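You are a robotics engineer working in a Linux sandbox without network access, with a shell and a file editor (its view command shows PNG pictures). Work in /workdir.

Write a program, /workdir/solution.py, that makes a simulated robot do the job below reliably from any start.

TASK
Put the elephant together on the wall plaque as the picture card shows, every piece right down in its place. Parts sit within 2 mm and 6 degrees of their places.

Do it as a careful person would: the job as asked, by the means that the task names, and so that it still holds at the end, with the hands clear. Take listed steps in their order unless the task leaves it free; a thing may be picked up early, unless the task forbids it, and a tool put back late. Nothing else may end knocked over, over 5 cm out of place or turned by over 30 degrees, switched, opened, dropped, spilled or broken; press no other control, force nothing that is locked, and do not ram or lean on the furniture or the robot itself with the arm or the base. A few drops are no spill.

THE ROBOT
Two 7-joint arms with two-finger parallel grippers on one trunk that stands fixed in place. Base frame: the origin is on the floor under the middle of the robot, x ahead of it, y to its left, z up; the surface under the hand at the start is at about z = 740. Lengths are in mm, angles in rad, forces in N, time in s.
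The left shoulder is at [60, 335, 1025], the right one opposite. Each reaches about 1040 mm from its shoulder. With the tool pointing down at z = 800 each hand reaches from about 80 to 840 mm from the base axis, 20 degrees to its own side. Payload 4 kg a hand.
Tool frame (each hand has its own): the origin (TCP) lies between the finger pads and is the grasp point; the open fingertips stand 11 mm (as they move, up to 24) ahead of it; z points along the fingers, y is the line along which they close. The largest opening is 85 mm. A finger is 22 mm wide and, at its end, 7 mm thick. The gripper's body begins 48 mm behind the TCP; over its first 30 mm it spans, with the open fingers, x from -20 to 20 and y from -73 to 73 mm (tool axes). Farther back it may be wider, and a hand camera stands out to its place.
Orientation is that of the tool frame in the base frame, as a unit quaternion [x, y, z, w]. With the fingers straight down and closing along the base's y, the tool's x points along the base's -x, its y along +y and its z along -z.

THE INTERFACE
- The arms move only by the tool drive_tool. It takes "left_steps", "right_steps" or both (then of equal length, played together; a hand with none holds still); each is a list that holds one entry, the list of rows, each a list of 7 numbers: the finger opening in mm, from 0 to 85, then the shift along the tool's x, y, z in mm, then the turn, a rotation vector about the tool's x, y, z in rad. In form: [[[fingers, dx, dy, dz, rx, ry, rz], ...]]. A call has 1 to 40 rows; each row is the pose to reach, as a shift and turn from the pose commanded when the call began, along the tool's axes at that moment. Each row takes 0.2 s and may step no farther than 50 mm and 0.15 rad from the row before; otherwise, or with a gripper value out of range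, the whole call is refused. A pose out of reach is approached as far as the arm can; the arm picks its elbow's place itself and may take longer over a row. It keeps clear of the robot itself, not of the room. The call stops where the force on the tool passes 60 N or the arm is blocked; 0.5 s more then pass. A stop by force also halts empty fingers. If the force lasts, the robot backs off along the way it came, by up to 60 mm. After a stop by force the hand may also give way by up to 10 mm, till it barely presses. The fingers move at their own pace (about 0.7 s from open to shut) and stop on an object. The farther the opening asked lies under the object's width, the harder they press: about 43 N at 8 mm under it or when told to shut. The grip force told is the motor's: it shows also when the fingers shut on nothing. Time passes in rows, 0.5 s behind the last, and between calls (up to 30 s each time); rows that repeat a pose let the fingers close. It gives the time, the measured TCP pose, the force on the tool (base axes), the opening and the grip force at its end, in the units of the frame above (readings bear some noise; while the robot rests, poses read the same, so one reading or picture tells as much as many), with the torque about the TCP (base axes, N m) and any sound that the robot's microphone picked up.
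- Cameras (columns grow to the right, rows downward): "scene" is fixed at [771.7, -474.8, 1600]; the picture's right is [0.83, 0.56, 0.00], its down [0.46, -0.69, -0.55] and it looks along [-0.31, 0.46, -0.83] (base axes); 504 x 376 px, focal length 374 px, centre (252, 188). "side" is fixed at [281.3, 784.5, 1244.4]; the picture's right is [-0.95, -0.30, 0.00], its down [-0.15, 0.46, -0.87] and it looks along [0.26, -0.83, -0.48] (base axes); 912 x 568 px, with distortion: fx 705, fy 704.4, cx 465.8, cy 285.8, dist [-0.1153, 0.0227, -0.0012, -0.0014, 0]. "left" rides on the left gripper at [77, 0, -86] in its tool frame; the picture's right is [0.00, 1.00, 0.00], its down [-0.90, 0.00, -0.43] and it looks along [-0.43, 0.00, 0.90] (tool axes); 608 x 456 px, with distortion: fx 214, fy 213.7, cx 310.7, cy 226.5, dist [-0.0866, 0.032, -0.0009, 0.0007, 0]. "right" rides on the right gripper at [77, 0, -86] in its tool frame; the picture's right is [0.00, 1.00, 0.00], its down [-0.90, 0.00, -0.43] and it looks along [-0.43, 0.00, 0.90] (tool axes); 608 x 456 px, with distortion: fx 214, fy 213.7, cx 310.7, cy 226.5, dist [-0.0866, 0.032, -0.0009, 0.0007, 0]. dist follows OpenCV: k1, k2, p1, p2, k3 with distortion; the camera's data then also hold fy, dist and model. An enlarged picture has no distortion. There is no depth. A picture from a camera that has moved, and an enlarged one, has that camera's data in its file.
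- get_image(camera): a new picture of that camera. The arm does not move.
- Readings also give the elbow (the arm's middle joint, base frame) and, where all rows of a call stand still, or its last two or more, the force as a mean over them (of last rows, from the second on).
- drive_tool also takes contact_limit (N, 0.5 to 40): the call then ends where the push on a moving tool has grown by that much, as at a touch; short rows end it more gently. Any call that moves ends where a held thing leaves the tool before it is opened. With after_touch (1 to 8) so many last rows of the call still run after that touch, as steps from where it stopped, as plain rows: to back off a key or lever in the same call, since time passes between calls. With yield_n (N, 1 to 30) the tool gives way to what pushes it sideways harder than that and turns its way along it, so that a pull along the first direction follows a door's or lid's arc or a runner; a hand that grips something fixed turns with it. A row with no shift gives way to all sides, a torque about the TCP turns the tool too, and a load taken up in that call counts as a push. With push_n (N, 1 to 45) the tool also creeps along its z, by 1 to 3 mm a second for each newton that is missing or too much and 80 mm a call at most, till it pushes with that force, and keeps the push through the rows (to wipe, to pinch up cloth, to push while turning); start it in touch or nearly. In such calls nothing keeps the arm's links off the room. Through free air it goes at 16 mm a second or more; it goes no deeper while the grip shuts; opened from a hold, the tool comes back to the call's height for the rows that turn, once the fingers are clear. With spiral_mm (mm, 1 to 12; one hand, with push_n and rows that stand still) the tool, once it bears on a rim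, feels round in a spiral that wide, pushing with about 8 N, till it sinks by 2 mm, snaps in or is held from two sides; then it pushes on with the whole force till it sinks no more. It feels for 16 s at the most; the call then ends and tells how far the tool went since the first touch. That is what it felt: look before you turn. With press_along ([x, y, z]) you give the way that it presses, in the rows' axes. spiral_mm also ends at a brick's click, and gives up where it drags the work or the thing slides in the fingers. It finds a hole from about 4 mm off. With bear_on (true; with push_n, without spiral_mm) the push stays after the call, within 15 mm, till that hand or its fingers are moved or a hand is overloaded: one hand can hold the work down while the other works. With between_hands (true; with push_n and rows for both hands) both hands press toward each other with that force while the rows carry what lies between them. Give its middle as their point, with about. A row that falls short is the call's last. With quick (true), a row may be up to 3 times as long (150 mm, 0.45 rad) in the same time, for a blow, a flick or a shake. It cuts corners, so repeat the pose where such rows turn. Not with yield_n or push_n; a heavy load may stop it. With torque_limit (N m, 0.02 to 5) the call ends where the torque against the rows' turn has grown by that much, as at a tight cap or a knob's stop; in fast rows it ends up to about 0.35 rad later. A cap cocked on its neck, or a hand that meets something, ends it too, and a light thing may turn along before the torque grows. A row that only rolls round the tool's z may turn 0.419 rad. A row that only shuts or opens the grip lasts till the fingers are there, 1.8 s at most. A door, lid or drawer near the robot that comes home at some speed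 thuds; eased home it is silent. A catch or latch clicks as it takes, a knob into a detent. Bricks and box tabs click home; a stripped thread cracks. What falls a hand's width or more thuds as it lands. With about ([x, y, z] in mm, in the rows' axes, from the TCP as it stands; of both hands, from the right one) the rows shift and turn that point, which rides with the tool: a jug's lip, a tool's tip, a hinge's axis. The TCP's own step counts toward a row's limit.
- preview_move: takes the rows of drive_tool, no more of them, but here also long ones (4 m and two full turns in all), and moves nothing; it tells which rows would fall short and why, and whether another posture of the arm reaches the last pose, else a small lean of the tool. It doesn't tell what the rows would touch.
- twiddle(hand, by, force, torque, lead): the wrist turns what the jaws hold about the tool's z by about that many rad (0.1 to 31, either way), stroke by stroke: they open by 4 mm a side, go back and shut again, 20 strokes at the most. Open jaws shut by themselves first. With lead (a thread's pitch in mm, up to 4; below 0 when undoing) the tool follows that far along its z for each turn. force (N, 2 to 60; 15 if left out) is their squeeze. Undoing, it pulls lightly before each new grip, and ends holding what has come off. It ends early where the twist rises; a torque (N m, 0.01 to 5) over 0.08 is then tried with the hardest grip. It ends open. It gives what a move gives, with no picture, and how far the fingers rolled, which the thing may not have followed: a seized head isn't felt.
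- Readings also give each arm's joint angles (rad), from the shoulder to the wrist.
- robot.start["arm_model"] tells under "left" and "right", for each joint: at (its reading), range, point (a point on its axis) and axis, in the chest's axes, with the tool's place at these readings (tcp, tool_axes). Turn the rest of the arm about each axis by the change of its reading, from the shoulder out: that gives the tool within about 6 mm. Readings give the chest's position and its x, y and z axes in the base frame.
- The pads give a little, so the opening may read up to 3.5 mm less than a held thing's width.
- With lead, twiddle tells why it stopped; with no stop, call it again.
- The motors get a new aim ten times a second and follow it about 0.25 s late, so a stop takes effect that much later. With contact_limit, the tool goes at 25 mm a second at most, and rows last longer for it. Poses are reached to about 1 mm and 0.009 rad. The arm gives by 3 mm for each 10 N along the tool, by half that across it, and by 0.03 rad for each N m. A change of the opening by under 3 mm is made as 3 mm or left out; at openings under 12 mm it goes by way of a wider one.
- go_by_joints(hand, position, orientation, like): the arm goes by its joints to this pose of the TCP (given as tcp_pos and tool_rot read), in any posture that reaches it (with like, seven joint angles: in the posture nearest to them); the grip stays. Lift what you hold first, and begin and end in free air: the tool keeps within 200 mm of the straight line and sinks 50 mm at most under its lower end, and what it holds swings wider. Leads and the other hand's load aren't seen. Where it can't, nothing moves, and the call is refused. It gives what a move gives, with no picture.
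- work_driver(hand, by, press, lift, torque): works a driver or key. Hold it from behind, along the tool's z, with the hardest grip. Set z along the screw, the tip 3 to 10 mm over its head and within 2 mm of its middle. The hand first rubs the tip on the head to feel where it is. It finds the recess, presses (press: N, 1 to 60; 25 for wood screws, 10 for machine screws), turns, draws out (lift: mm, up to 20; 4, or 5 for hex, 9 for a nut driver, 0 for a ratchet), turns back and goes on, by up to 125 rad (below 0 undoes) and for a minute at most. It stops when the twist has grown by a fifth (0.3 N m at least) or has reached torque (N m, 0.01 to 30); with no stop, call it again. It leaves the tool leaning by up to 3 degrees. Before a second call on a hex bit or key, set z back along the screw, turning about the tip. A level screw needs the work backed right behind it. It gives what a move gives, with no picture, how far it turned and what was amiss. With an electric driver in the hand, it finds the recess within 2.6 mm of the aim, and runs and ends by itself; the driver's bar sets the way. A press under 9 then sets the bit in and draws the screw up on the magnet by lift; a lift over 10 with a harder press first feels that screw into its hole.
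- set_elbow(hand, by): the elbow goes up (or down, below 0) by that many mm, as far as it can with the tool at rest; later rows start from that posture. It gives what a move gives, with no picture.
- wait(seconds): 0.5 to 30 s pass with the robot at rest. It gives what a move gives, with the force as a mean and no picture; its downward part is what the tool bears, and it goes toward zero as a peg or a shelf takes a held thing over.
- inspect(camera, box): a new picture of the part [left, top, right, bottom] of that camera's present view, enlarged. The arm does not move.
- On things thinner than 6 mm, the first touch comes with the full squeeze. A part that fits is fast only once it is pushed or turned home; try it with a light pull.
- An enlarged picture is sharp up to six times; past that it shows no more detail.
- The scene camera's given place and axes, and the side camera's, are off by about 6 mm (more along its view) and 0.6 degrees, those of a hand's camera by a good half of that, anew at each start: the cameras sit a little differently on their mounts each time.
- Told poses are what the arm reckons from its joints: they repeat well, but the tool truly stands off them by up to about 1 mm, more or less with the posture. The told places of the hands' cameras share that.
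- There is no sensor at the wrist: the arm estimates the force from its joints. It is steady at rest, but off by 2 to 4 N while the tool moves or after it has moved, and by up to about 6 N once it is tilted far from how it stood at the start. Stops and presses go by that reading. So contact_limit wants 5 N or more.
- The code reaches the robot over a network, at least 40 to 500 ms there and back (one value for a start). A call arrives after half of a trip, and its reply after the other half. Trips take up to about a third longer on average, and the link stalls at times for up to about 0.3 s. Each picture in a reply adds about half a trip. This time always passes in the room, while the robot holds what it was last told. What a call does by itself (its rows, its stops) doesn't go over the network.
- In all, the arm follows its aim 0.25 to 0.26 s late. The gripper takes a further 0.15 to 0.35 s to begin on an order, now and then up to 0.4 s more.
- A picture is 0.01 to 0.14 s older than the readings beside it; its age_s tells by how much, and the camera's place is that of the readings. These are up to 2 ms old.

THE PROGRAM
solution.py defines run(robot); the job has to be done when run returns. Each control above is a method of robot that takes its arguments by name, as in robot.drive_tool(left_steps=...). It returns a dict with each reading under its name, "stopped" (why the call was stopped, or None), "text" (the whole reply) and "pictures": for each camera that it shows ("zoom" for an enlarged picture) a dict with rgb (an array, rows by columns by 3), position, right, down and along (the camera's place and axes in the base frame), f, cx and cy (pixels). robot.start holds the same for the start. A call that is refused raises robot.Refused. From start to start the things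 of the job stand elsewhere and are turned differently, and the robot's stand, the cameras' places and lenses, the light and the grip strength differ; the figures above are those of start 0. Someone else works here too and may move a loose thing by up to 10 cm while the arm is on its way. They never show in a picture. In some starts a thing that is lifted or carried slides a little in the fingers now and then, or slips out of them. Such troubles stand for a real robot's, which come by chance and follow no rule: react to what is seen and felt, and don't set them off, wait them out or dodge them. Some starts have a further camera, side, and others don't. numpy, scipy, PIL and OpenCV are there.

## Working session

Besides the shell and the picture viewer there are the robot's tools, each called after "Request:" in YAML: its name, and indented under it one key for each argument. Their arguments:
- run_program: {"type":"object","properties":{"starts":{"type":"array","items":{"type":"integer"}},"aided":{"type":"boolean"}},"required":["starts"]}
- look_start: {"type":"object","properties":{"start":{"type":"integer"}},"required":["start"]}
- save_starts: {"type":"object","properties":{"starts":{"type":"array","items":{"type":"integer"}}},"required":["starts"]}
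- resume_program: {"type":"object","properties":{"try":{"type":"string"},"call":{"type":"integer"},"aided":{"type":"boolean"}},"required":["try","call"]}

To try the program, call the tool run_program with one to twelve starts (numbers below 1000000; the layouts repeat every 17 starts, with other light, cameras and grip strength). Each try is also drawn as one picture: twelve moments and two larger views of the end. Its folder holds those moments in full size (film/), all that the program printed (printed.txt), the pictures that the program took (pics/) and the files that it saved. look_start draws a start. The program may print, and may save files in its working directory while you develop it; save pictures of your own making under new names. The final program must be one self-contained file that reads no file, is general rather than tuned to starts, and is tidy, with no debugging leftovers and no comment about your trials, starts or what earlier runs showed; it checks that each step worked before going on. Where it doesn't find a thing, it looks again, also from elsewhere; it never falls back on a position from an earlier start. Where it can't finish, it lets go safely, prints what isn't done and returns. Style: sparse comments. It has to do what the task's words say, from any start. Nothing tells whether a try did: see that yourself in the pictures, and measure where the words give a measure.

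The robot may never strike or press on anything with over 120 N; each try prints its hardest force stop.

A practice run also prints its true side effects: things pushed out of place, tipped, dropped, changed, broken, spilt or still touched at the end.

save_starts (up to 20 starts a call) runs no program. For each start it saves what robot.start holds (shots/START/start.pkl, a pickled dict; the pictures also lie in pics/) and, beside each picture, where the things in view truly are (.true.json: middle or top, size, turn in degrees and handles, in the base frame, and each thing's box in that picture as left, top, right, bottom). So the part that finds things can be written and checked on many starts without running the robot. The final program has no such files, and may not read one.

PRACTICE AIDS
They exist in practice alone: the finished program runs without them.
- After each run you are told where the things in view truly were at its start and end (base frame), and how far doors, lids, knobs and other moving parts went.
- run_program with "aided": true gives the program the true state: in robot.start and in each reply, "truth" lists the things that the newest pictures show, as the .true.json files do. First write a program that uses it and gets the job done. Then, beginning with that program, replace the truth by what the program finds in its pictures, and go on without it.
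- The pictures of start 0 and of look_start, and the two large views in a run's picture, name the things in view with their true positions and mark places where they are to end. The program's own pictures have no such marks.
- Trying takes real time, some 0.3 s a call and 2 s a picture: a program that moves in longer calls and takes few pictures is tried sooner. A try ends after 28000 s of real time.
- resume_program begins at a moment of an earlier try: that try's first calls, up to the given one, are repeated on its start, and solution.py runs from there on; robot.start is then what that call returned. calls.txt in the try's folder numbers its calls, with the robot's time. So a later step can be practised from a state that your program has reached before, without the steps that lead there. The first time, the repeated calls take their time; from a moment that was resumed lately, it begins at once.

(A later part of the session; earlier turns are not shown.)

```bash
cd /workdir && cat src/c_vision.py
```

```text
# ---------------------------------------------------------------- seeing

def has_colour(rgb, colour):
    log = np.log(rgb + 8.0)
    a, b = log[..., 0] - log[..., 1], log[..., 1] - log[..., 2]
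    warm = (a - 0.4 * b > 0.16) & (a > 0.3) & (rgb[..., 0] - rgb[..., 1] > 18)
    if colour == "orange":
        overexposed = (rgb[..., 0] > 238) & (a > 0.1) & (b > 0.38) & (b < 0.55 + a)
        return warm | overexposed
    if colour == "red":
        return warm & ((b < 0.3 * a) | (a - 0.45 * b > 0.6))
    if colour == "yellow":
        return (b > 0.72) & (a > -0.1) & (a < 0.45 * b)
    if colour == "green":
        return (a < -0.15) & (b > 0.12 - 0.2 * a)
    return (a < -0.15) & (b < 0.12 - 0.2 * a)


# A view, with masks of the gripper and of things that have the sought colour, and what is about.
Sight = namedtuple("Sight", "view gripper alike relief")


class View:
    """An undistorted picture, the camera's pose, and the gripper that shows in it."""

    def __init__(self, rgb, focal, centre, camera, tool, opening):
        self.rgb, self.focal, self.centre = rgb, focal, np.asarray(centre, float)
        self.camera, self.tool, self.opening = camera, tool, opening

    @property
    def eye(self):
        return self.camera[:3, 3]

    def moved(self, T):
        return View(self.rgb, self.focal, self.centre, T @ self.camera, T @ self.tool, self.opening)

    def project(self, world):
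        local = (world - self.eye) @ self.camera[:3, :3]
        return local[..., :2] / np.maximum(local[..., 2:], 5) * self.focal + self.centre

    def ground(self, pixel, z):
        ray = self.camera[:3, :3] @ np.r_[(pixel - self.centre) / self.focal, 1]
        return self.eye + ray * (z - self.eye[2]) / min(ray[2], -1e-3)

    def scale(self, point):
        return self.focal / max((point - self.eye) @ self.camera[:3, 2], 5)

    def contains(self, pixels, margin):
        size = np.array(self.rgb.shape[1::-1])
        return np.all((pixels > margin) & (pixels < size - 1 - margin), -1)

    def blank(self):
        return np.zeros(self.rgb.shape[:2], np.uint8)

    def gripper_mask(self):
        mask = self.blank()
        parts = [np.vstack([finger_points(self.opening, side), grid((-18, 18), [30 * side], [-48])])
                 for side in (1, -1)]
        for part in parts + [grid((-20, 20), (-73, 73), (-48, -60))]:
            pixels = self.project(apply(self.tool, part)).astype(np.float32)
            fill(mask, cv2.convexHull(pixels)[:, 0])
        return grow(mask, self.focal / 70)

    def cut(self, corner, size, factor):
        """A rescaled part of this view, and the matrix that cuts it out."""
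        warp = np.c_[factor * np.eye(2), -factor * np.asarray(corner)]
        smooth = cv2.GaussianBlur(self.rgb, (0, 0), 0.35 / factor)
        rgb = cv2.warpAffine(smooth, warp, tuple(int(v * factor) for v in size))
        return View(rgb, self.focal * factor, (self.centre - corner) * factor, self.camera,
                    self.tool, self.opening), warp


def grow(mask, radius):
    width = 2 * max(1, round(radius)) + 1
    return cv2.dilate(mask, cv2.getStructuringElement(cv2.MORPH_ELLIPSE, (width, width)))


def edge_offsets(view, colour, pixels, normals, scale, reach):
    """How far along each normal the colour really ends, in pixels; nan where it does not."""
    step = max(0.4, 0.1 * scale)
    inner = round(max(scale, 3) / step)
    outer = round(max(1.2 * scale, 0.65 * reach * scale, 3.5) / step)
    span = round(max(reach * scale, 2.5) / step)
    ticks = np.arange(-span - 2 * inner, span + inner + outer + 1)
    where = (pixels[:, None] + ticks[:, None] * step * normals[:, None]).astype(np.float32)
    profile = cv2.remap(view.rgb, where[..., 0], where[..., 1], cv2.INTER_LINEAR,
                        borderMode=cv2.BORDER_REPLICATE)
    total = np.cumsum(has_colour(profile, colour), 1)
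    k = np.arange(-span, span + 1) + span + 2 * inner
    drop = (total[:, k] - total[:, k - inner]) / inner - (total[:, k + outer] - total[:, k]) / outer
    best = np.argmax(drop - 0.2 * np.abs(ticks[k]) / span, 1)
    rows, rough = np.arange(len(pixels))[:, None], k[best][:, None]

    # Sharpen on the part of the inner colour that light and shade outside cannot change.
    inside = profile[rows, rough - np.arange(inner // 2, inner + inner // 2)].mean(1)
    outside = unit(profile[rows, rough + np.arange(inner // 2, outer + 1)].mean(1) + 1)
    weights = unit(inside - (inside * outside).sum(1, keepdims=True) * outside)
    signal = (profile * weights[:, None]).sum(2)
    fall = -gaussian_filter1d(signal, max(0.7 / step, 1.5), axis=1, order=1)
    near = np.arange(-inner, inner // 2 + 1)
    window = fall[rows, rough + near]
    peak = np.maximum(window - 0.6 * window.max(1, keepdims=True), 0) + 1e-9
    offsets = (ticks[rough[:, 0]] + (peak * near).sum(1) / peak.sum(1)) * step
    return np.where(drop[rows[:, 0], best] > 0.45, offsets, np.nan)


def match_edges(thing, T, sight, reach):
    """Visible model edges with their picture normals and the pixels at which they are found."""
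    view, gripper, alike, relief = sight
    edges = thing.edges(apply(np.linalg.inv(T), view.eye))
    world = apply(T, edges.at)
    pixels = view.project(world)
    scale = view.scale(T[:3, 3])
    along = unit(view.project(apply(T, edges.at + 0.1 * edges.along)) - pixels)
    normals = np.c_[along[:, 1], -along[:, 0]]
    outward = view.project(apply(T, edges.at + 0.1 * edges.out)) - pixels
    normals *= np.sign((outward * normals).sum(1, keepdims=True))
    keep = view.contains(pixels, 8) & (lookup(gripper, pixels) == 0)
    keep &= ~relief.hides(world, view.eye)
    keep &= (edges.size * scale > 5) & (edges.size > 1.5 * reach)
    if isinstance(thing, Piece):
        alike = alike.copy()
        thing.draw(alike, view, T)
        keep &= np.isfinite(edges.size) | (lookup(alike, pixels + normals * (2 * scale + 1)) == 0)
    at, pixels, normals = edges.at[keep], pixels[keep], normals[keep]
    offsets = edge_offsets(view, thing.colour, pixels, normals, scale, reach) if len(at) else at[:, 0]
    return at, normals, pixels + offsets[:, None] * normals, scale


def fit(thing, start, sights, spread, reach, frame=None):
    """Fit a pose to the edges in the sights; gives it and the share of the edges that agree.

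    spread is the doubt in start, as shifts and turns in frame (by default the thing's own), and
    reach is how far off an edge is looked for.
    """
    frame = start if frame is None else frame
    local = np.linalg.inv(frame) @ start
    prior = np.diag(1 / np.square(spread))
    moved = frame
    for span in [reach, reach, max(reach * 0.7, 1), max(reach * 0.45, 1), 1.2, 1.0, 0.9]:
        matches = [(sight.view, *match_edges(thing, moved @ local, sight, span)) for sight in sights]
        for _ in range(3):
            hessian, gradient = prior.copy(), prior @ twist(np.linalg.inv(frame) @ moved)
            agree = []
            for view, at, normals, found, scale in matches:
                at = apply(local, at)
                to_camera = np.linalg.inv(view.camera) @ moved
                seen = apply(to_camera, at)
                rays = seen[:, :2] / seen[:, 2:]
                error = ((rays * view.focal + view.centre - found) * normals).sum(1)
                error = np.nan_to_num(error, nan=1e4)
                slope = np.c_[normals, -(normals * rays).sum(1)] * view.focal / seen[:, 2:]
                slope = slope @ to_camera[:3, :3]
                jacobian = np.c_[slope, np.cross(at, slope)]
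                noise = math.hypot(0.3, 0.12 * scale)
                limit = max(3 * noise, span * scale * (1.2 if span > 1.5 else 0.5))
                weight = 0.3 / noise ** 2 * np.maximum(1 - (error / limit) ** 2, 0) ** 2
                hessian += jacobian.T @ (jacobian * weight[:, None])
                gradient += jacobian.T @ (weight * error)
                agree.append(np.sum(np.abs(error) < 3 * noise) / max(len(error), 30))
            step = -np.linalg.solve(hessian, gradient)
            moved = moved @ pose(step[:3], step[3:])
    return moved @ local, min(agree)


def template(piece, T, view, size):
    """Weights for (own colour, maybe own colour, yellow) pixels, and the pixel of the origin."""
    shift = size / 2 - view.project(piece.centre(T))
    view = View(None, view.focal, view.centre + shift, view.camera, None, None)
    label = np.zeros((size, size), np.uint8)
    piece.draw(label, view, T)
    halo = grow(label, 3) > label
    if apply(np.linalg.inv(T), view.eye)[2] > piece.height:
        for kind, mark in piece.paint:
            if np.ptp(mark[:, 0]) > 4:
                fill(label, view.project(apply(T, at_height(mark, piece.height))),
                     3 if kind == "yellow" else 2)
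    x, y, w, h = cv2.boundingRect(halo.astype(np.uint8))
    weights = np.dstack([-1.0 * halo - 1.5 * (label > 1), label == 1, 2.0 * (label == 3)])
    weights = weights[y:y + h, x:x + w].astype(np.float32)
    return weights / np.maximum(weights, 0).sum(), size / 2 - np.array([x, y])


def candidates(piece, sight, upset):
    """Rough poses of a piece on the patches of its colour, as (score, pose), best first."""
    view = sight.view
    unknown = (sight.gripper | grow(sight.alike, view.focal / 150)) > 0
    own = (has_colour(view.rgb, piece.colour) & ~unknown).astype(np.uint8)
    own = cv2.morphologyEx(own, cv2.MORPH_OPEN, np.ones((2, 2), np.uint8))
    _, _, stats, middles = cv2.connectedComponentsWithStats(grow(own, view.focal / 150))
    found = []
    for (x, y, w, h, area), middle in zip(stats[1:], middles[1:]):
        support = sight.relief.support(view.ground(middle, TABLE_Z + 25))
        if support is None:
            continue
        scale = view.scale(view.ground(middle, support + piece.height / 2))
        if area < 0.3 * piece.area * scale ** 2 or max(w, h) > 260 * scale:
            continue
        margin = (12 + 0.4 * np.abs(piece.outline).max()) * scale
        factor = (1.6 if piece.round else 0.8) / scale
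        part, warp = view.cut(np.array([x, y]) - margin, np.array([w, h]) + 2 * margin, factor)
        hidden = cv2.warpAffine(unknown.astype(np.uint8), warp, part.rgb.shape[1::-1]) > 0
        sure = has_colour(part.rgb, piece.colour) & ~hidden
        layers = np.dstack([sure, sure + 0.6 * hidden, has_colour(part.rgb, "yellow")])
        layers = layers.astype(np.float32)
        scored = []
        for turn, height in piece.attitudes(upset):
            place = pose(view.ground(middle, support + height)) @ turn @ np.linalg.inv(piece.middle)
            weights, origin = template(piece, place, part, 130)
            if np.all(np.less_equal(weights.shape, layers.shape)):
                _, score, _, corner = cv2.minMaxLoc(cv2.matchTemplate(layers, weights, cv2.TM_CCORR))
                place[:3, 3] += part.ground(corner + origin, support + height) - piece.centre(place)
                scored.append((score, place))
        found += sorted(scored, key=lambda entry: -entry[0])[:10 if upset else 1]
    return sorted((entry for entry in found if entry[0] > 0.4), key=lambda entry: -entry[0])


def plaque_guesses(view):
    """Poses of teal rectangles of the plaque's size, either way round."""
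    z = TABLE_Z + BOARD_THICKNESS - BOARD_Z
    teal = has_colour(view.rgb, "teal").astype(np.uint8)
    teal = cv2.morphologyEx(teal, cv2.MORPH_OPEN, np.ones((2, 2), np.uint8))
    teal = cv2.morphologyEx(teal, cv2.MORPH_CLOSE, np.ones((5, 5), np.uint8))
    for contour in cv2.findContours(teal, cv2.RETR_EXTERNAL, cv2.CHAIN_APPROX_SIMPLE)[0]:
        flat = np.array([view.ground(pixel, z)[:2] for pixel in contour[:, 0]], np.float32)
        centre, size, angle = cv2.minAreaRect(flat)
        if np.allclose(sorted(size, reverse=True), PLAQUE_SIZE, rtol=0.15):
            yaw = math.radians(angle + (90 if size[0] < size[1] else 0))
            yield from (pose((*centre, z), (yaw + half) * UP) for half in (0, math.pi))
```

```bash
cd /workdir && cat src/d_arm.py
```

```text
# ---------------------------------------------------------------- the arms

class Setback(Exception):
    """A step did not work out; the piece has to be looked for again."""


class Arm:
    def __init__(self, robot, hand):
        self.robot, self.hand, self.reply = robot, hand, robot.start
        self.side = 1 if hand == "left" else -1
        self.shoulder = np.add(robot.start["chest position"], (60, 335 * self.side, 0))
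        lens = robot.start["pictures"][hand]
        self.lens = np.array([[lens["f"], 0, lens["cx"]], [0, lens["f"], lens["cy"]], [0, 0, 1]])
        self.distortion = np.array(lens.get("dist", np.zeros(5)), float)
        self.picture_size = np.array(lens["rgb"].shape[1::-1], float)
        self.mount = pose(CAMERA_AXES.T @ CAMERA_AT)
        self.offset = np.zeros(3)
        self.opening = 85.0
        self.held = self.grip = self.width = None
        self.aim = self.tool

    def reading(self, name):
        return self.reply[f"{self.hand}_{name}"]

    @property
    def tool(self):
        return pose(self.offset + self.reading("tcp_pos"),
                    Rotation.from_quat(self.reading("tool_rot")).as_matrix())

    def wrist(self, T):
        return T[:3, 3] - WRIST_LENGTH * T[:3, 2] - self.shoulder

    def bearing(self, T):
        x, y, _ = self.wrist(T)
        return math.atan2(y, x)

    def winding(self, T, middle=math.pi - 0.27):
        """How far the last joint is turned from the stop at which the camera faces the robot."""
        turn = self.side * (yaw_and_lean(T)[0] - self.bearing(T))
        return middle + math.remainder(turn - middle, 2 * math.pi)

    def reaches(self, T):
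        wrist = self.wrist(T)
        span = np.linalg.norm(wrist)
        if not 320 < span < WRIST_REACH:
            return False
        droop = math.acos((span ** 2 + 314 ** 2 - 421 ** 2) / (2 * span * 314))
        forearm = pose(turn=droop * unit(np.cross(UP, wrist)))[:3, :3] @ wrist / span
        return forearm @ T[:3, 2] > -0.3 and 0.25 < self.winding(T) < 2 * math.pi - 0.75

    def path(self, waypoints, step, turn):
        """Poses through the waypoints that turn the wrist the way round that it can go."""
        def state(T, winding):
            return np.r_[T[:3, 3], self.bearing(T) + self.side * winding, yaw_and_lean(T)[1]]

        last = state(self.tool, self.winding(self.tool, math.pi - self.reading("joint angles")[6]))
        poses = []
        for T in waypoints:
            change = state(T, self.winding(T)) - last
            count = max(np.linalg.norm(change[:3]) / step, np.linalg.norm(change[3:]) / turn)
            for share in np.linspace(0, 1, int(count) + 2)[1:]:
                between = last + share * change
                poses.append(tool_pose(between[:3], between[3], between[4:]))
            last = last + change
        return poses

    def rows(self, poses):
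        base = np.linalg.inv(self.aim)
        rows = [[float(self.opening), *map(float, twist(base @ T))] for T in poses]
        return {f"{self.hand}_steps": [rows]}

    def drive(self, poses, **options):
        """Run through the poses; True if the last one is reached."""
        self.reply = self.robot.drive_tool(**self.rows(poses), **options)
        miss = twist(np.linalg.inv(poses[-1]) @ self.tool)
        reached = np.linalg.norm(miss[:3]) < 2.5 and np.linalg.norm(miss[3:]) < 0.025
        free = reached and not self.reply["stopped"]
        self.aim = poses[-1] @ pose(0.3 * miss[:3], 0.3 * miss[3:]) if free else self.tool
        if self.held:
            self.held.pose = self.tool @ self.grip
            if self.reading("opening") < self.opening + 1.5:
                self.held = None
                raise Setback("it slipped out of the fingers")
        return reached

    def move(self, *waypoints, step=40.0):
        for _ in range(3):
            poses = self.path(waypoints, step, 0.12) + [waypoints[-1]] * SETTLING_ROWS
            for first in range(0, len(poses), 24):
                reached = self.drive(poses[first:first + 24])
                if self.reply["stopped"]:
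                    raise Setback("the arm was stopped on its way")
            if reached:
                return
            waypoints = waypoints[-1:]
        raise Setback("the arm fell short")

    def lower(self, *waypoints, force=7.0):
        """Go on till the end or a touch; gives the way that is left."""
        self.drive(self.path(waypoints, 3.5, 0.12)[:40], contact_limit=force)
        return np.linalg.norm(waypoints[-1][:3, 3] - self.tool[:3, 3])

    def press(self, force):
        """Push straight down, circling a little so that nothing jams."""
        sway = [pose((x, y, 0)) @ self.tool for x, y in circle((0, 0), 0.8, 8)]
        self.drive([self.tool] * 2 + sway + [self.tool] * 2, push_n=force,
                   press_along=list(map(float, -self.tool[2, :3])))

    def set_fingers(self, opening, rows=3):
        self.opening = float(np.clip(opening, 0, 85))
        self.drive([self.aim] * rows)

    def can_follow(self, waypoints):
        poses = self.path(waypoints, 250.0, 0.8)[:40]
        return "fall short" not in self.robot.preview_move(**self.rows(poses))["text"]

    def look(self, region=None, margin=12.0):
        """A picture enlarged to some points with a margin in mm, or else the whole view."""
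        size, middle = self.picture_size, self.picture_size / 2
        if region is not None:
            camera = self.tool @ pose(turn=CAMERA_AXES) @ self.mount
            seen = apply(np.linalg.inv(camera), region)
            seen[:, 2] = np.maximum(seen[:, 2], np.abs(seen[:, :2]).max(1) / 1.5)
            pixels = cv2.projectPoints(seen, np.zeros(3), np.zeros(3), self.lens, self.distortion)[0]
            border = margin * self.lens[0, 0] / seen[:, 2].mean()
            low = np.maximum(pixels.min((0, 1)) - border, 0)
            high = np.minimum(pixels.max((0, 1)) + border, size)
            size = size * np.clip(((high - low) / size).max(), 0.2, 1)
            middle = np.clip((low + high) / 2, size / 2, self.picture_size - size / 2)
        box = [int(v) for v in np.r_[middle - size / 2, middle + size / 2]]
        shot = self.robot.inspect(camera=self.hand, box=box)["pictures"]["zoom"]
        axes = Rotation.from_matrix(np.transpose([shot["right"], shot["down"], shot["along"]]))
        camera = pose(self.tool[:3, 3], axes.as_matrix()) @ self.mount
        rgb = cv2.GaussianBlur(np.asarray(shot["rgb"], np.float32), (0, 0), 0.7)
        return View(rgb, shot["f"], (shot["cx"] - 0.5, shot["cy"] - 0.5), camera, self.tool,
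                    self.reading("opening"))


class Relief:
    """Heights of the table, the card, the board and some things on it, grown by 2 mm."""
    CORNER = np.array([-550.0, -400.0])

    def __init__(self, board, things):
        self.to_board = np.linalg.inv(board)
        self.heights = np.full((800, 1100), BOARD_Z - BOARD_THICKNESS, np.float32)
        sides = [BOARD_X, BOARD_Y]
        self.add(board, RECTANGLE * np.ptp(sides, 1) + np.mean(sides, 1), BOARD_Z)
        for thing in things:
            if tilt(thing.pose) < 0.7:
                self.add(thing.pose, thing.outline, thing.height)
                for peg in thing.pegs:
                    self.add(thing.pose, peg, thing.height + PEG_HEIGHT)
            else:
                cloud = apply(self.to_board @ thing.pose, thing.points)
                hull = cv2.convexHull(cloud[:, :2].astype(np.float32))[:, 0]
                self.add(board, hull, cloud[:, 2].max())
        behind = np.arange(len(self.heights), dtype=np.float32) + self.CORNER[1] - CARD_FOOT
        card = BOARD_Z - BOARD_THICKNESS + CARD_SLOPE * behind
        self.heights = grow(np.maximum(self.heights, card[:, None].astype(np.float32)), 2)

    def add(self, T, polygon, z):
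        face = apply(self.to_board @ T, at_height(polygon, z))
        layer = np.full_like(self.heights, -1e3)
        fill(layer, face[:, :2] - self.CORNER, float(face[:, 2].max()))
        np.maximum(self.heights, layer, out=self.heights)

    def gaps(self, cloud):
        cloud = apply(self.to_board, cloud)
        return cloud[:, 2] - lookup(self.heights, cloud[:, :2] - self.CORNER)

    def clearance(self, T, cloud):
        return self.gaps(apply(T, cloud)).min()

    def hides(self, cloud, eye):
        rays = unit(eye - cloud)
        return np.any([self.gaps(cloud + way * rays) < -2 for way in (1, 4, 8, 13, 20, 30)], 0)

    def support(self, point):
        """The height on which a piece would lie there; None off the working area."""
        x, y, _ = apply(self.to_board, point)
        if abs(x) < 520 and -300 < y < CARD_FOOT + 10:
            return point[2] - np.median(self.gaps(patch(point, 8)))
        return None
```

```bash
cd /workdir && cat src/e_job.py
```

```text
# ---------------------------------------------------------------- the job

Pick = namedtuple("Pick", "cost arm grasp opening")


def levelled(T, z=None):
    """The pose without its tilt, and at another height if one is given."""
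    x, y, own = T[:3, 3]
    yaw = math.atan2(T[1, 0] - T[0, 1], T[0, 0] + T[1, 1])
    return pose((x, y, own if z is None else z), yaw * UP)


def turned(T, yaw):
    return pose(T[:3, 3], yaw * UP) @ pose(turn=T[:3, :3])


def squared_up(piece, T):
    """The pose with the piece's face exactly level or upright, if it is nearly so."""
    square = round(tilt(T) / (math.pi / 2)) * math.pi / 2
    if abs(tilt(T) - square) > 0.3:
        return None
    correction = pose(turn=(square - tilt(T)) * unit(np.cross(UP, T[:3, 2])))
    return pose(piece.centre(T)) @ correction @ pose(-piece.centre(T)) @ T


YAWS = sorted(np.arange(-11, 13) * math.pi / 12, key=abs)
PLAQUE_CORNERS = grid((-125, 125), (-90, 90), [0])


class Job:
    def __init__(self, robot):
        self.robot = robot
        self.arms = [Arm(robot, "left"), Arm(robot, "right")]
        self.pieces = elephant()
        self.plaque = Plaque(self.pieces)
        self.board = self.active = None

    # -------- getting about

    def relief(self, without=None):
        return Relief(self.plaque.pose if self.board is None else self.board,
                      [thing for thing in [self.plaque, *self.pieces]
                       if thing.pose is not None and thing is not without])

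    def raised(self, arm, T, relief, opening=None):
        """The pose, lifted as far as the hand and its load need to pass over everything."""
        cloud = gripper_points(arm.opening if opening is None else opening)
        if arm.held:
            cloud = np.vstack([cloud, apply(arm.grip, arm.held.points)])
        over_all = self.board[2, 3] + CARRY_HEIGHT - apply(T, cloud)[:, 2].min()
        return lifted(T, max(0, over_all, 9 - relief.clearance(T, cloud)))

    def rise(self, arm):
        arm.move(self.raised(arm, arm.tool, self.relief(arm.held)), step=20.0)

    def travel(self, arm, target, opening=None):
        """Bring the hand to the target, or to a safe height over it."""
        if self.active not in (None, arm):
            self.park(self.active)
        self.active = arm
        relief = self.relief(arm.held)
        if self.raised(arm, arm.tool, relief)[2, 3] > arm.tool[2, 3] + 8:
            self.rise(arm)
        if opening is not None:
            arm.opening = opening
        arm.move(*[self.raised(arm, T, relief) for T in arm.path([target], 110.0, 0.35)])

    def park(self, arm):
        aside = tool_pose(arm.shoulder + (340, 45 * arm.side, -25), arm.side * 1.0)
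        if self.board is None:
            arm.move(aside)
        else:
            self.travel(arm, aside, 85)
        self.active = None

    def viewpoint(self, arm, point, radius, offset, like=None):
        """A tool pose near `like` that shows a round patch from about point + offset."""
        yaw = yaw_and_lean(arm.tool if like is None else like)[0]
        winding = arm.winding(arm.tool if like is None else like)
        homeward = unit((arm.shoulder - point) * (1, 1, 0))
        options = []
        for back, turn, pitch in itertools.product((0, 40, 90, 150, 220, 300), YAWS, (0, 0.2, 0.4)):
            eye = point + offset + back * homeward
            T = tool_pose(eye, yaw + turn) @ pose(turn=(0, pitch, 0)) @ pose(-CAMERA_AT)
            x, y, z = CAMERA_AXES.T @ T[:3, :3].T @ (point - eye)
            half = math.atan(radius / np.linalg.norm(point - eye))
            cropped = max(abs(math.atan2(y, z) + 0.2), abs(math.atan2(x, z)) - 0.25) + half - 0.6
            options.append((back / 40 + abs(arm.winding(T) - winding) + 2 * pitch
                            + 20 * max(cropped, 0), T))
        for _, T in sorted(options, key=lambda option: option[0]):
            if arm.reaches(T):
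                return T
        raise Setback("there is no place to look from")

    def look_at(self, arm, point, radius, offset, like=None):
        self.travel(arm, self.viewpoint(arm, point, radius, offset, like),
                    None if arm.held else 85)
        return arm.look(patch(point, radius), 0)

    def nearest_arm(self, point):
        return min(self.arms, key=lambda arm: np.linalg.norm(arm.shoulder - point)
                   - (100 if arm is self.active else 0))

    # -------- knowing where things are

    def sight(self, view, thing):
        alike = view.blank()
        colours = ("orange", "red") if thing.colour == "orange" else (thing.colour,)
        for other in self.pieces:
            if other is not thing and other.pose is not None and other.colour in colours:
                other.draw(alike, view, other.pose)
        if thing.colour == "orange":
            fill(alike, view.project(apply(self.plaque.pose, at_height(points("painted legs"), 0))))
        return Sight(view, view.gripper_mask(), alike, self.relief(thing))

    def set_plaque(self, T):
        for piece in self.pieces:
            if piece.seated:
                piece.pose = T @ np.linalg.inv(self.plaque.pose) @ piece.pose
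        self.plaque.pose = T

    def spot_plaque(self, view):
        last, fits = self.plaque.pose, []
        for guess in plaque_guesses(view):
            if last is None or guess[:3, 0] @ last[:3, 0] > 0:
                self.set_plaque(guess)
                fits.append(fit(self.plaque, guess, [self.sight(view, self.plaque)],
                                (8, 8, 8, 0.02, 0.02, 0.05), 8.0))
        T, share = max(fits, key=lambda result: result[1], default=(None, 0))
        found = share > GOOD_FIT
        self.set_plaque(levelled(T, None if last is None else last[2, 3]) if found else last)
        return found

    def find_plaque(self, arm):
        for x, y in ((480, 150), (520, 0), (420, 300), (600, 150)):
            target = tool_pose((x, y * arm.side, TABLE_Z + 270), arm.side * 1.0)
            if self.board is None:
                arm.move(target)
            else:
                self.travel(arm, target)
            ahead = grid((400, 800), (-250, 300), [TABLE_Z])
            if self.spot_plaque(arm.look(ahead, 0)) or self.spot_plaque(arm.look()):
                return
        raise Setback("the plaque cannot be found")

    def track_plaque(self, view):
        start = levelled(self.plaque.pose, self.board[2, 3])
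        T, share = fit(self.plaque, start, [self.sight(view, self.plaque)],
                       (3, 3, 0.6, 0.002, 0.002, 0.02), 3.0)
        if share > GOOD_FIT - 0.15:
            self.set_plaque(T)
        return share > GOOD_FIT - 0.15

    def calibrate(self, arm):
        """Find how the hand camera sits from views of the plaque, and its height by a touch."""
        centre, seen = self.plaque.pose[:3, 3].copy(), []
        for winding, shift in ((0.6, (-60, 70)), (0.6, (-60, -70)), (2.1, (0, 0)), (3.7, (30, 0))):
            like = tool_pose(centre, arm.bearing(tool_pose(centre, 0)) + arm.side * winding)
            view = self.look_at(arm, centre, 130, np.r_[shift, 240], like)
            T, share = fit(self.plaque, self.plaque.pose, [self.sight(view, self.plaque)],
                           (8, 8, 8, 0.03, 0.03, 0.03), 9.0)
            if share > GOOD_FIT:
                seen.append((view.camera, apply(np.linalg.inv(view.camera) @ T, PLAQUE_CORNERS)))
        if len(seen) < 3:
            raise Setback("the plaque is not seen well")

        def errors(v):
            corners = apply(self.plaque.pose @ pose(v[6:9], v[9:]), PLAQUE_CORNERS)
            misses = [apply(camera @ pose(v[:3], v[3:6]), local) - corners for camera, local in seen]
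            return np.r_[np.ravel(misses) / 0.3, v[:6] / (4, 4, 4, 0.006, 0.006, 0.006)]

        best = least_squares(errors, np.zeros(12), x_scale="jac").x
        arm.mount = arm.mount @ pose(best[:3], best[3:6])
        plaque = self.plaque.pose @ pose(best[6:9], best[9:])

        bare = apply(plaque, (-50, -40, 0))
        touch = turned(tool_pose(bare + fingertip(16) * UP, 0), yaw_and_lean(arm.tool)[0])
        if not arm.reaches(lifted(touch, CARRY_HEIGHT)):
            touch[:3, 3] = apply(plaque, (105, -55, fingertip(16)))
        self.travel(arm, touch, 16)
        arm.move(lifted(touch, 12))
        arm.lower(lifted(touch, -9), force=6.0)
        error = arm.tool[2, 3] - touch[2, 3]
        self.rise(arm)
        if abs(error) < 8:
            arm.mount = pose(CAMERA_AXES.T @ (-error * UP)) @ arm.mount
            plaque = lifted(plaque, error)
        if arm is self.arms[0]:
            self.board = self.plaque.pose = levelled(plaque)
        else:
            arm.offset = (self.board[2, 3] - plaque[2, 3]) * UP

    def resting_pose(self, piece, guess, views):
        """Fit a piece that lies somewhere; it is taken as level unless a tilt fits better."""
        sights = [self.sight(view, piece) for view in views]
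        T, share = fit(piece, guess, sights, (5, 5, 3, 0.15, 0.15, 0.15), 5.0)
        if share < 0.9:
            T, share = max((T, share), fit(piece, T, sights, (3, 3, 2, 0.1, 0.1, 0.1), 3.0),
                           key=lambda result: result[1])
        level = squared_up(piece, T)
        if level is None:
            return T, share
        level, level_share = fit(piece, level, sights, (2, 2, 2, 1e-4, 1e-4, 0.05), 2.5,
                                 pose(piece.centre(level)))
        return (level, level_share) if level_share > share - 0.06 else (T, share)

    def spot_pieces(self, view, wanted, upset=False):
        found = []
        for piece in wanted:
            rough = candidates(piece, self.sight(view, piece), upset)
            found += [(score, piece, T) for score, T in rough[:10 if upset else 2]]
        fits = []
        for score, piece, guess in found:
            T, share = self.resting_pose(piece, guess, [view])
            shown = view.contains(view.project(apply(T, piece.points)), 0).mean()
            if (share > GOOD_FIT + 0.1 and shown > 0.8
                    and np.linalg.norm(piece.centre(T) - piece.centre(guess)) < 15):
                fits.append((share + score - 0.04 * tilt(T), piece, T))
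        taken = view.blank()
        for _, piece, T in sorted(fits, key=lambda entry: -entry[0]):
            if piece.pose is None and not lookup(taken, view.project(piece.centre(T)[None])):
                piece.pose = T
                piece.draw(taken, view, T)

    def search(self, near=None):
        """Look for all loose pieces: round a given point, over the board, then more closely."""
        loose = [piece for piece in self.pieces if not piece.seated]
        for piece in loose:
            piece.pose = None
        wide = [(apply(self.board, (x, 50, BOARD_Z)), 190) for x in (-240, 240, 0)]
        close = [(apply(self.board, (x, y, BOARD_Z)), 150)
                 for x, y in ((150, 150), (350, 140), (350, -60), (150, -130), (0, 0),
                              (-150, -130), (-350, -60), (-350, 140), (-150, 150))]
        if near is not None:
            near = np.r_[near[:2], self.board[2, 3]]
            wide = [(near, 130)] + sorted(wide, key=lambda look: np.linalg.norm(look[0] - near))
        views = []
        for point, radius in wide + close:
            views.append(self.look_at(self.nearest_arm(point), point, radius, (radius + 120) * UP))
            if radius == 130 or len(views) == len(wide):
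                self.track_plaque(views[-1]) or self.spot_plaque(views[-1])
            self.spot_pieces(views[-1], [piece for piece in loose if piece.pose is None])
            while len(views) >= len(wide) and views:
                self.spot_pieces(views.pop(0), [p for p in loose if p.pose is None], True)
                wide = []
            if all(piece.pose is not None for piece in loose):
                return

    # -------- choosing a way

    def picks(self, piece, T, relief):
        """Grasps that an arm can take on the piece at T, best first."""
        options = []
        for grasp in piece.grasps:
            tool = T @ grasp.tool
            if tool[2, 2] > -0.55 or abs(tool[2, 1]) > 0.45:
                continue
            arms = [arm for arm in self.arms if arm.reaches(lifted(tool, 45))]
            if not arms or relief.clearance(tool, gripper_points(grasp.width - 1)) < 0.8:
                continue
            for play, extra in ((22, 0), (14, 0.3), (8, 1)):
                opening = min(grasp.width + play, 85)
                if min(relief.clearance(tool, gripper_points(o))
                       for o in (opening, (opening + grasp.width) / 2)) > 0.8:
                    cost = grasp.cost + extra + 3 * abs(tool[2, 1])
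                    options += [Pick(cost + np.linalg.norm(arm.wrist(tool)) / 400
                                     + abs(arm.winding(tool) - 2.6) / 10, arm, grasp, opening)
                                for arm in arms]
                    break
        return sorted(options, key=lambda pick: pick.cost)

    @staticmethod
    def can_let_go(arm, tool, width, relief):
        return arm.reaches(lifted(tool, 40)) and all(
            relief.clearance(tool, gripper_points(opening)) > 0.2 for opening in (width, width + 6))

    def goal(self, piece):
        if piece.base is None:
            return self.plaque.pose @ piece.home
        return piece.base.pose @ np.linalg.inv(piece.base.home) @ piece.home

    def to_seat(self, piece, arm, grip, width, now, relief):
        """The tool pose that puts the piece in its place, if the hand can take it."""
        goal = self.goal(piece)
        goals = [goal]
        if piece.round:
            yaw = twist(np.linalg.inv(goal) @ levelled(now @ grip))[5]
            goals = [goal @ pose(turn=(yaw + turn) * UP) for turn in YAWS]
        for goal in goals:
            tool = goal @ np.linalg.inv(grip)
            if tool[2, 2] > -0.9:
                break
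            if self.can_let_go(arm, tool, width, relief):
                return tool
        return None

    def free_spots(self, piece, relief):
        """Bare places on the board, those first that both arms reach best."""
        radius = min(np.abs(piece.outline).max(), 32)
        disc = np.vstack([patch(UP, r) for r in np.arange(3, radius + 16, 5)])
        spots = apply(self.board, grid(np.arange(BOARD_X[0] + 35, BOARD_X[1] - 34, 20),
                                       np.arange(BOARD_Y[0] + 35, BOARD_Y[1] - 34, 20), [BOARD_Z]))
        spots = [spot for spot in spots if relief.clearance(pose(spot), disc) > 0]
        spots.sort(key=lambda spot: max(np.linalg.norm(spot - arm.shoulder) for arm in self.arms))
        return spots[:24:2]

    def to_board(self, piece, arm, grip, width, now, relief, spots, upright):
        """A tool pose that sets the piece down where it is easier to take: upright or as it lay."""
        if upright:
            attitude = levelled(now @ grip)
        else:
            attitude = piece.pose
        if (attitude @ np.linalg.inv(grip))[2, 2] > -0.7:
            return None
        footprint = np.vstack([piece.points, at_height(piece.outline + 8 * piece.normals, 0)[::3]])
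        for spot, yaw in itertools.product(spots, YAWS):
            T = turned(attitude, yaw)
            T[:3, 3] += spot - np.r_[piece.centre(T)[:2], apply(T, piece.points)[:, 2].min()]
            tool = T @ np.linalg.inv(grip)
            if not self.can_let_go(arm, tool, width, relief):
                continue
            if not upright:
                if T[:3, 2] @ unit((arm.shoulder - spot) * (1, 1, 0)) > 0.9:
                    return tool
            elif relief.clearance(lifted(T, 1), footprint) > 0 and any(
                    self.to_seat(piece, pick.arm, np.linalg.inv(pick.grasp.tool), pick.grasp.width,
                                 T @ pick.grasp.tool, relief) is not None
                    for pick in self.picks(piece, T, relief)):
                return tool
        return None

    def routes(self, piece, relief):
        """Where to take a held piece, in order of merit, as functions of how it is held."""
        spots = self.free_spots(piece, relief)
        yield lambda *hold: self.to_seat(piece, *hold, relief)
        yield lambda *hold: self.to_board(piece, *hold, relief, spots, True)
        if tilt(piece.pose) > 0.8:
            yield lambda *hold: self.to_board(piece, *hold, relief, spots, False)

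    def plan(self, piece, refused):
        relief = self.relief(piece)
        picks = [pick for pick in self.picks(piece, piece.pose, relief)
                 if (pick.arm, id(pick.grasp)) not in refused]
        for route, pick in itertools.product(self.routes(piece, relief), picks):
            tool = piece.pose @ pick.grasp.tool
            target = route(pick.arm, np.linalg.inv(pick.grasp.tool), pick.grasp.width, tool)
            if target is not None:
                return pick, target
        return None, None

    # -------- handling a piece

    def size_up(self, piece, arm, like):
        """A close view from above, or from the end if the piece lies on its side."""
        radius = np.abs(piece.outline).max() + 18
        axis = piece.pose[:3, 2] * (1, 1, 0) if tilt(piece.pose) > 0.8 else 0
        view = self.look_at(arm, piece.centre(), radius, 175 * UP + 110 * axis, like)
        T, share = self.resting_pose(piece, piece.pose, [view])
        if share > GOOD_FIT and not piece.round:
            piece.pose = T
            return view
        last, piece.pose = piece.pose, None
        self.spot_pieces(view, [piece])
        if piece.pose is None:
            piece.pose = last
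            raise Setback("it is not where it was")
        return view

    def fetch(self, piece):
        """Pick the piece up; gives the arm that holds it."""
        refused, top, owner = set(), None, None
        for _ in range(12):
            pick, target = self.plan(piece, refused)
            if pick is None and owner is None:
                owner = self.nearest_arm(piece.centre())
                top = self.size_up(piece, owner, None)
                continue
            if pick is None:
                break
            arm, tool = pick.arm, piece.pose @ pick.grasp.tool
            if arm is not owner:
                top, owner = self.size_up(piece, arm, tool), arm
                continue
            if not arm.can_follow([lifted(tool, 45), tool, lifted(tool, 45), lifted(target, 40), target]):
                refused.add((arm, id(pick.grasp)))
                continue
            self.travel(arm, tool, pick.opening)
            side = arm.look(apply(piece.pose, piece.points))
            T, share = self.resting_pose(piece, piece.pose, [top, side])
            if share < GOOD_FIT:
                raise Setback("it is not where it was")
            piece.pose = T
            again = [p for p in self.picks(piece, T, self.relief(piece))
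                     if p.grasp is pick.grasp and p.arm is arm]
            if again:
                self.take(piece, again[0])
                return arm
            refused.add((arm, id(pick.grasp)))
        raise Setback("there is no way to take it")

    def take(self, piece, pick):
        arm, grasp = pick.arm, pick.grasp
        tool = piece.pose @ grasp.tool
        approach = unit(UP - tool[2, 1] * tool[:3, 1])
        arm.opening = pick.opening
        arm.move(pose(22 * approach) @ tool)
        left = arm.lower(tool)
        if left > 4:
            raise Setback("something is in the fingers' way")
        if arm.reply["stopped"]:
            arm.move(lifted(arm.tool, 1.0))
        arm.set_fingers(grasp.width - 9, 5)
        if abs(arm.reading("opening") - grasp.width) > 5.5:
            raise Setback("the fingers did not close on it")
        arm.held, arm.width = piece, grasp.width
        arm.grip = np.linalg.inv(arm.tool) @ piece.pose
        self.rise(arm)
        self.see_grip(arm, True)

    def see_grip(self, arm, fresh=False):
        """Measure how the held piece sits in the fingers."""
        piece, start = arm.held, arm.tool @ arm.grip
        view = arm.look(apply(start, piece.points))
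        sights = [self.sight(view, piece, piece.centre(start)[2])]
        pads = arm.tool @ pose((fingertip(arm.width) - 4) * UP)
        close = (3, 3, 0.5, 0.015, 0.015, 0.1) if fresh else (1, 0.5, 0.2, 0.003, 0.005, 0.01)
        T, share = fit(piece, start, sights, close, 4.0, pads)
        slid, slid_share = fit(piece, start, sights, (5, 2, 5, 0.02, 0.2, 0.05), 7.0, pads)
        if slid_share > share + 0.08:
            T, share = slid, slid_share
        if share < GOOD_FIT - 0.1:
            raise Setback("it does not sit in the fingers as it should")
        arm.grip = np.linalg.inv(arm.tool) @ T
        return T

    def see_plaque(self, arm, radius):
        """Fit the plaque round the place of the held piece, which hides some of it."""
        piece, lay = arm.held, arm.held.pose
        piece.pose = arm.tool @ arm.grip
        try:
            return self.track_plaque(arm.look(patch(piece.centre(self.goal(piece)), radius), 0))
        finally:
            piece.pose = lay

    def let_go(self, arm):
        piece, arm.held = arm.held, None
        piece.pose = arm.tool @ arm.grip
        arm.set_fingers(arm.width + 6)
        self.rise(arm)

    def insert(self, arm):
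        """Lower the held piece into its place; False if the hand cannot do that with this grip."""
        piece, close = arm.held, False
        for _ in range(6):
            target = self.to_seat(piece, arm, arm.grip, arm.width, arm.tool, self.relief(piece))
            if target is None:
                break
            if close:
                arm.move(lifted(target, piece.entry + 4), step=20.0)
            else:
                self.travel(arm, target)
            if not self.see_plaque(arm, 70 if close else 120):
                self.find_plaque(arm)
                close = False
                continue
            self.see_grip(arm)
            was, close = target, True
            target = self.to_seat(piece, arm, arm.grip, arm.width, was, self.relief(piece))
            if target is None or np.linalg.norm(arm.tool[:3, 3] - target[:3, 3]) > piece.entry + 7:
                continue
            arm.lower(lifted(target, piece.entry + 2), lifted(target, -3))
            if arm.tool[2, 3] - target[2, 3] > 0.8:
                arm.press(15)
            if arm.tool[2, 3] - target[2, 3] < 2.0:
                return True
            arm.move(lifted(arm.tool, piece.entry + 4))
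        return False

    def anchored(self, view):
        """A view in the plaque's frame, which keeps the arm's errors out of a measurement."""
        if not self.track_plaque(view):
            raise Setback("the plaque is not where it was")
        return view, np.linalg.inv(self.plaque.pose)

    def check_seat(self, piece, anchored_views):
        """Note whether a placed piece is seen right down in its place."""
        views = [view.moved(self.plaque.pose @ anchor) for view, anchor in anchored_views]
        goal = self.goal(piece)
        if piece.round:
            goal = pose(goal[:3, 3], levelled(piece.pose)[:3, :3])
        floor = goal[2, 3] + piece.sunk + 1.5 if piece.sunk else -np.inf
        T, share = self.resting_pose(piece, goal, views, floor)
        x, y, z, _, _, yaw = twist(np.linalg.inv(goal) @ T)
        piece.seated = (share > GOOD_FIT - 0.1 and math.hypot(x, y) < 1.9 and z < 1.8
                        and tilt(T) < 0.05 and (piece.round or abs(yaw) < 0.08))
        piece.pose = levelled(T, goal[2, 3]) if piece.seated else T

    def handle(self, piece):
        """Move the piece once: into its place, or else to where it can be taken better."""
        arm = self.fetch(piece)
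        if self.insert(arm):
            self.let_go(arm)
            aslant = self.anchored(arm.look(patch(piece.centre(), 70), 0))
            above = self.anchored(self.look_at(arm, piece.centre(), 85, 165 * UP))
            self.check_seat(piece, [aslant, above])
            return
        for route in list(self.routes(piece, self.relief(piece)))[1:]:
            target = route(arm, arm.grip, arm.width, arm.tool)
            if target is not None:
                self.set_down(arm, target)
                piece.pose = target @ arm.grip
                return
        raise Setback("there is no place to set it down")

    def set_down(self, arm, target):
        self.travel(arm, target)
        arm.move(lifted(target, 14))
        arm.lower(lifted(target, -6))
        self.let_go(arm)

    def recover(self, piece):
        """Free the working hand, setting down whatever it holds; gives where the piece may be."""
        arm = self.active
        near = None if piece.pose is None else piece.centre()
        if arm is None:
            return near
        if arm.held:
            near, arm.held = arm.tool[:3, 3], None
            if arm.reading("opening") > arm.opening + 1.5:
                arm.lower(lifted(arm.tool, -90))
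        if arm.opening < 85:
            arm.set_fingers(arm.reading("opening") + 8)
        self.rise(arm)
        return near

    def place(self, piece):
        near = None
        for _ in range(7):
            try:
                if piece.pose is None or near is not None:
                    self.search([piece], near)
                    near = None
                if piece.pose is None:
                    print(f"{piece.name}: cannot be found")
                    return
                self.handle(piece)
                if piece.seated:
                    return
            except Setback as setback:
                print(f"{piece.name}: {setback}; looking again")
                near = self.recover(piece)

    def assemble(self):
        self.park(self.arms[1])
        self.active = self.arms[0]
        self.find_plaque(self.arms[0])
        self.board = self.plaque.pose
        for arm in self.arms:
            self.calibrate(arm)
        self.search(self.pieces)
        for _ in range(2):
            for piece in self.pieces:
                if not piece.seated and (piece.base is None or piece.base.seated):
                    self.place(piece)


def run(robot):
    job = Job(robot)
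    try:
        job.assemble()
    except (Setback, robot.Refused) as trouble:
        print(f"Stopped early: {trouble}")
    if job.active:
        job.park(job.active)
    left = [piece.name for piece in job.pieces if not piece.seated]
    print("Not in place: " + ", ".join(left) if left else "The elephant is together.")
```

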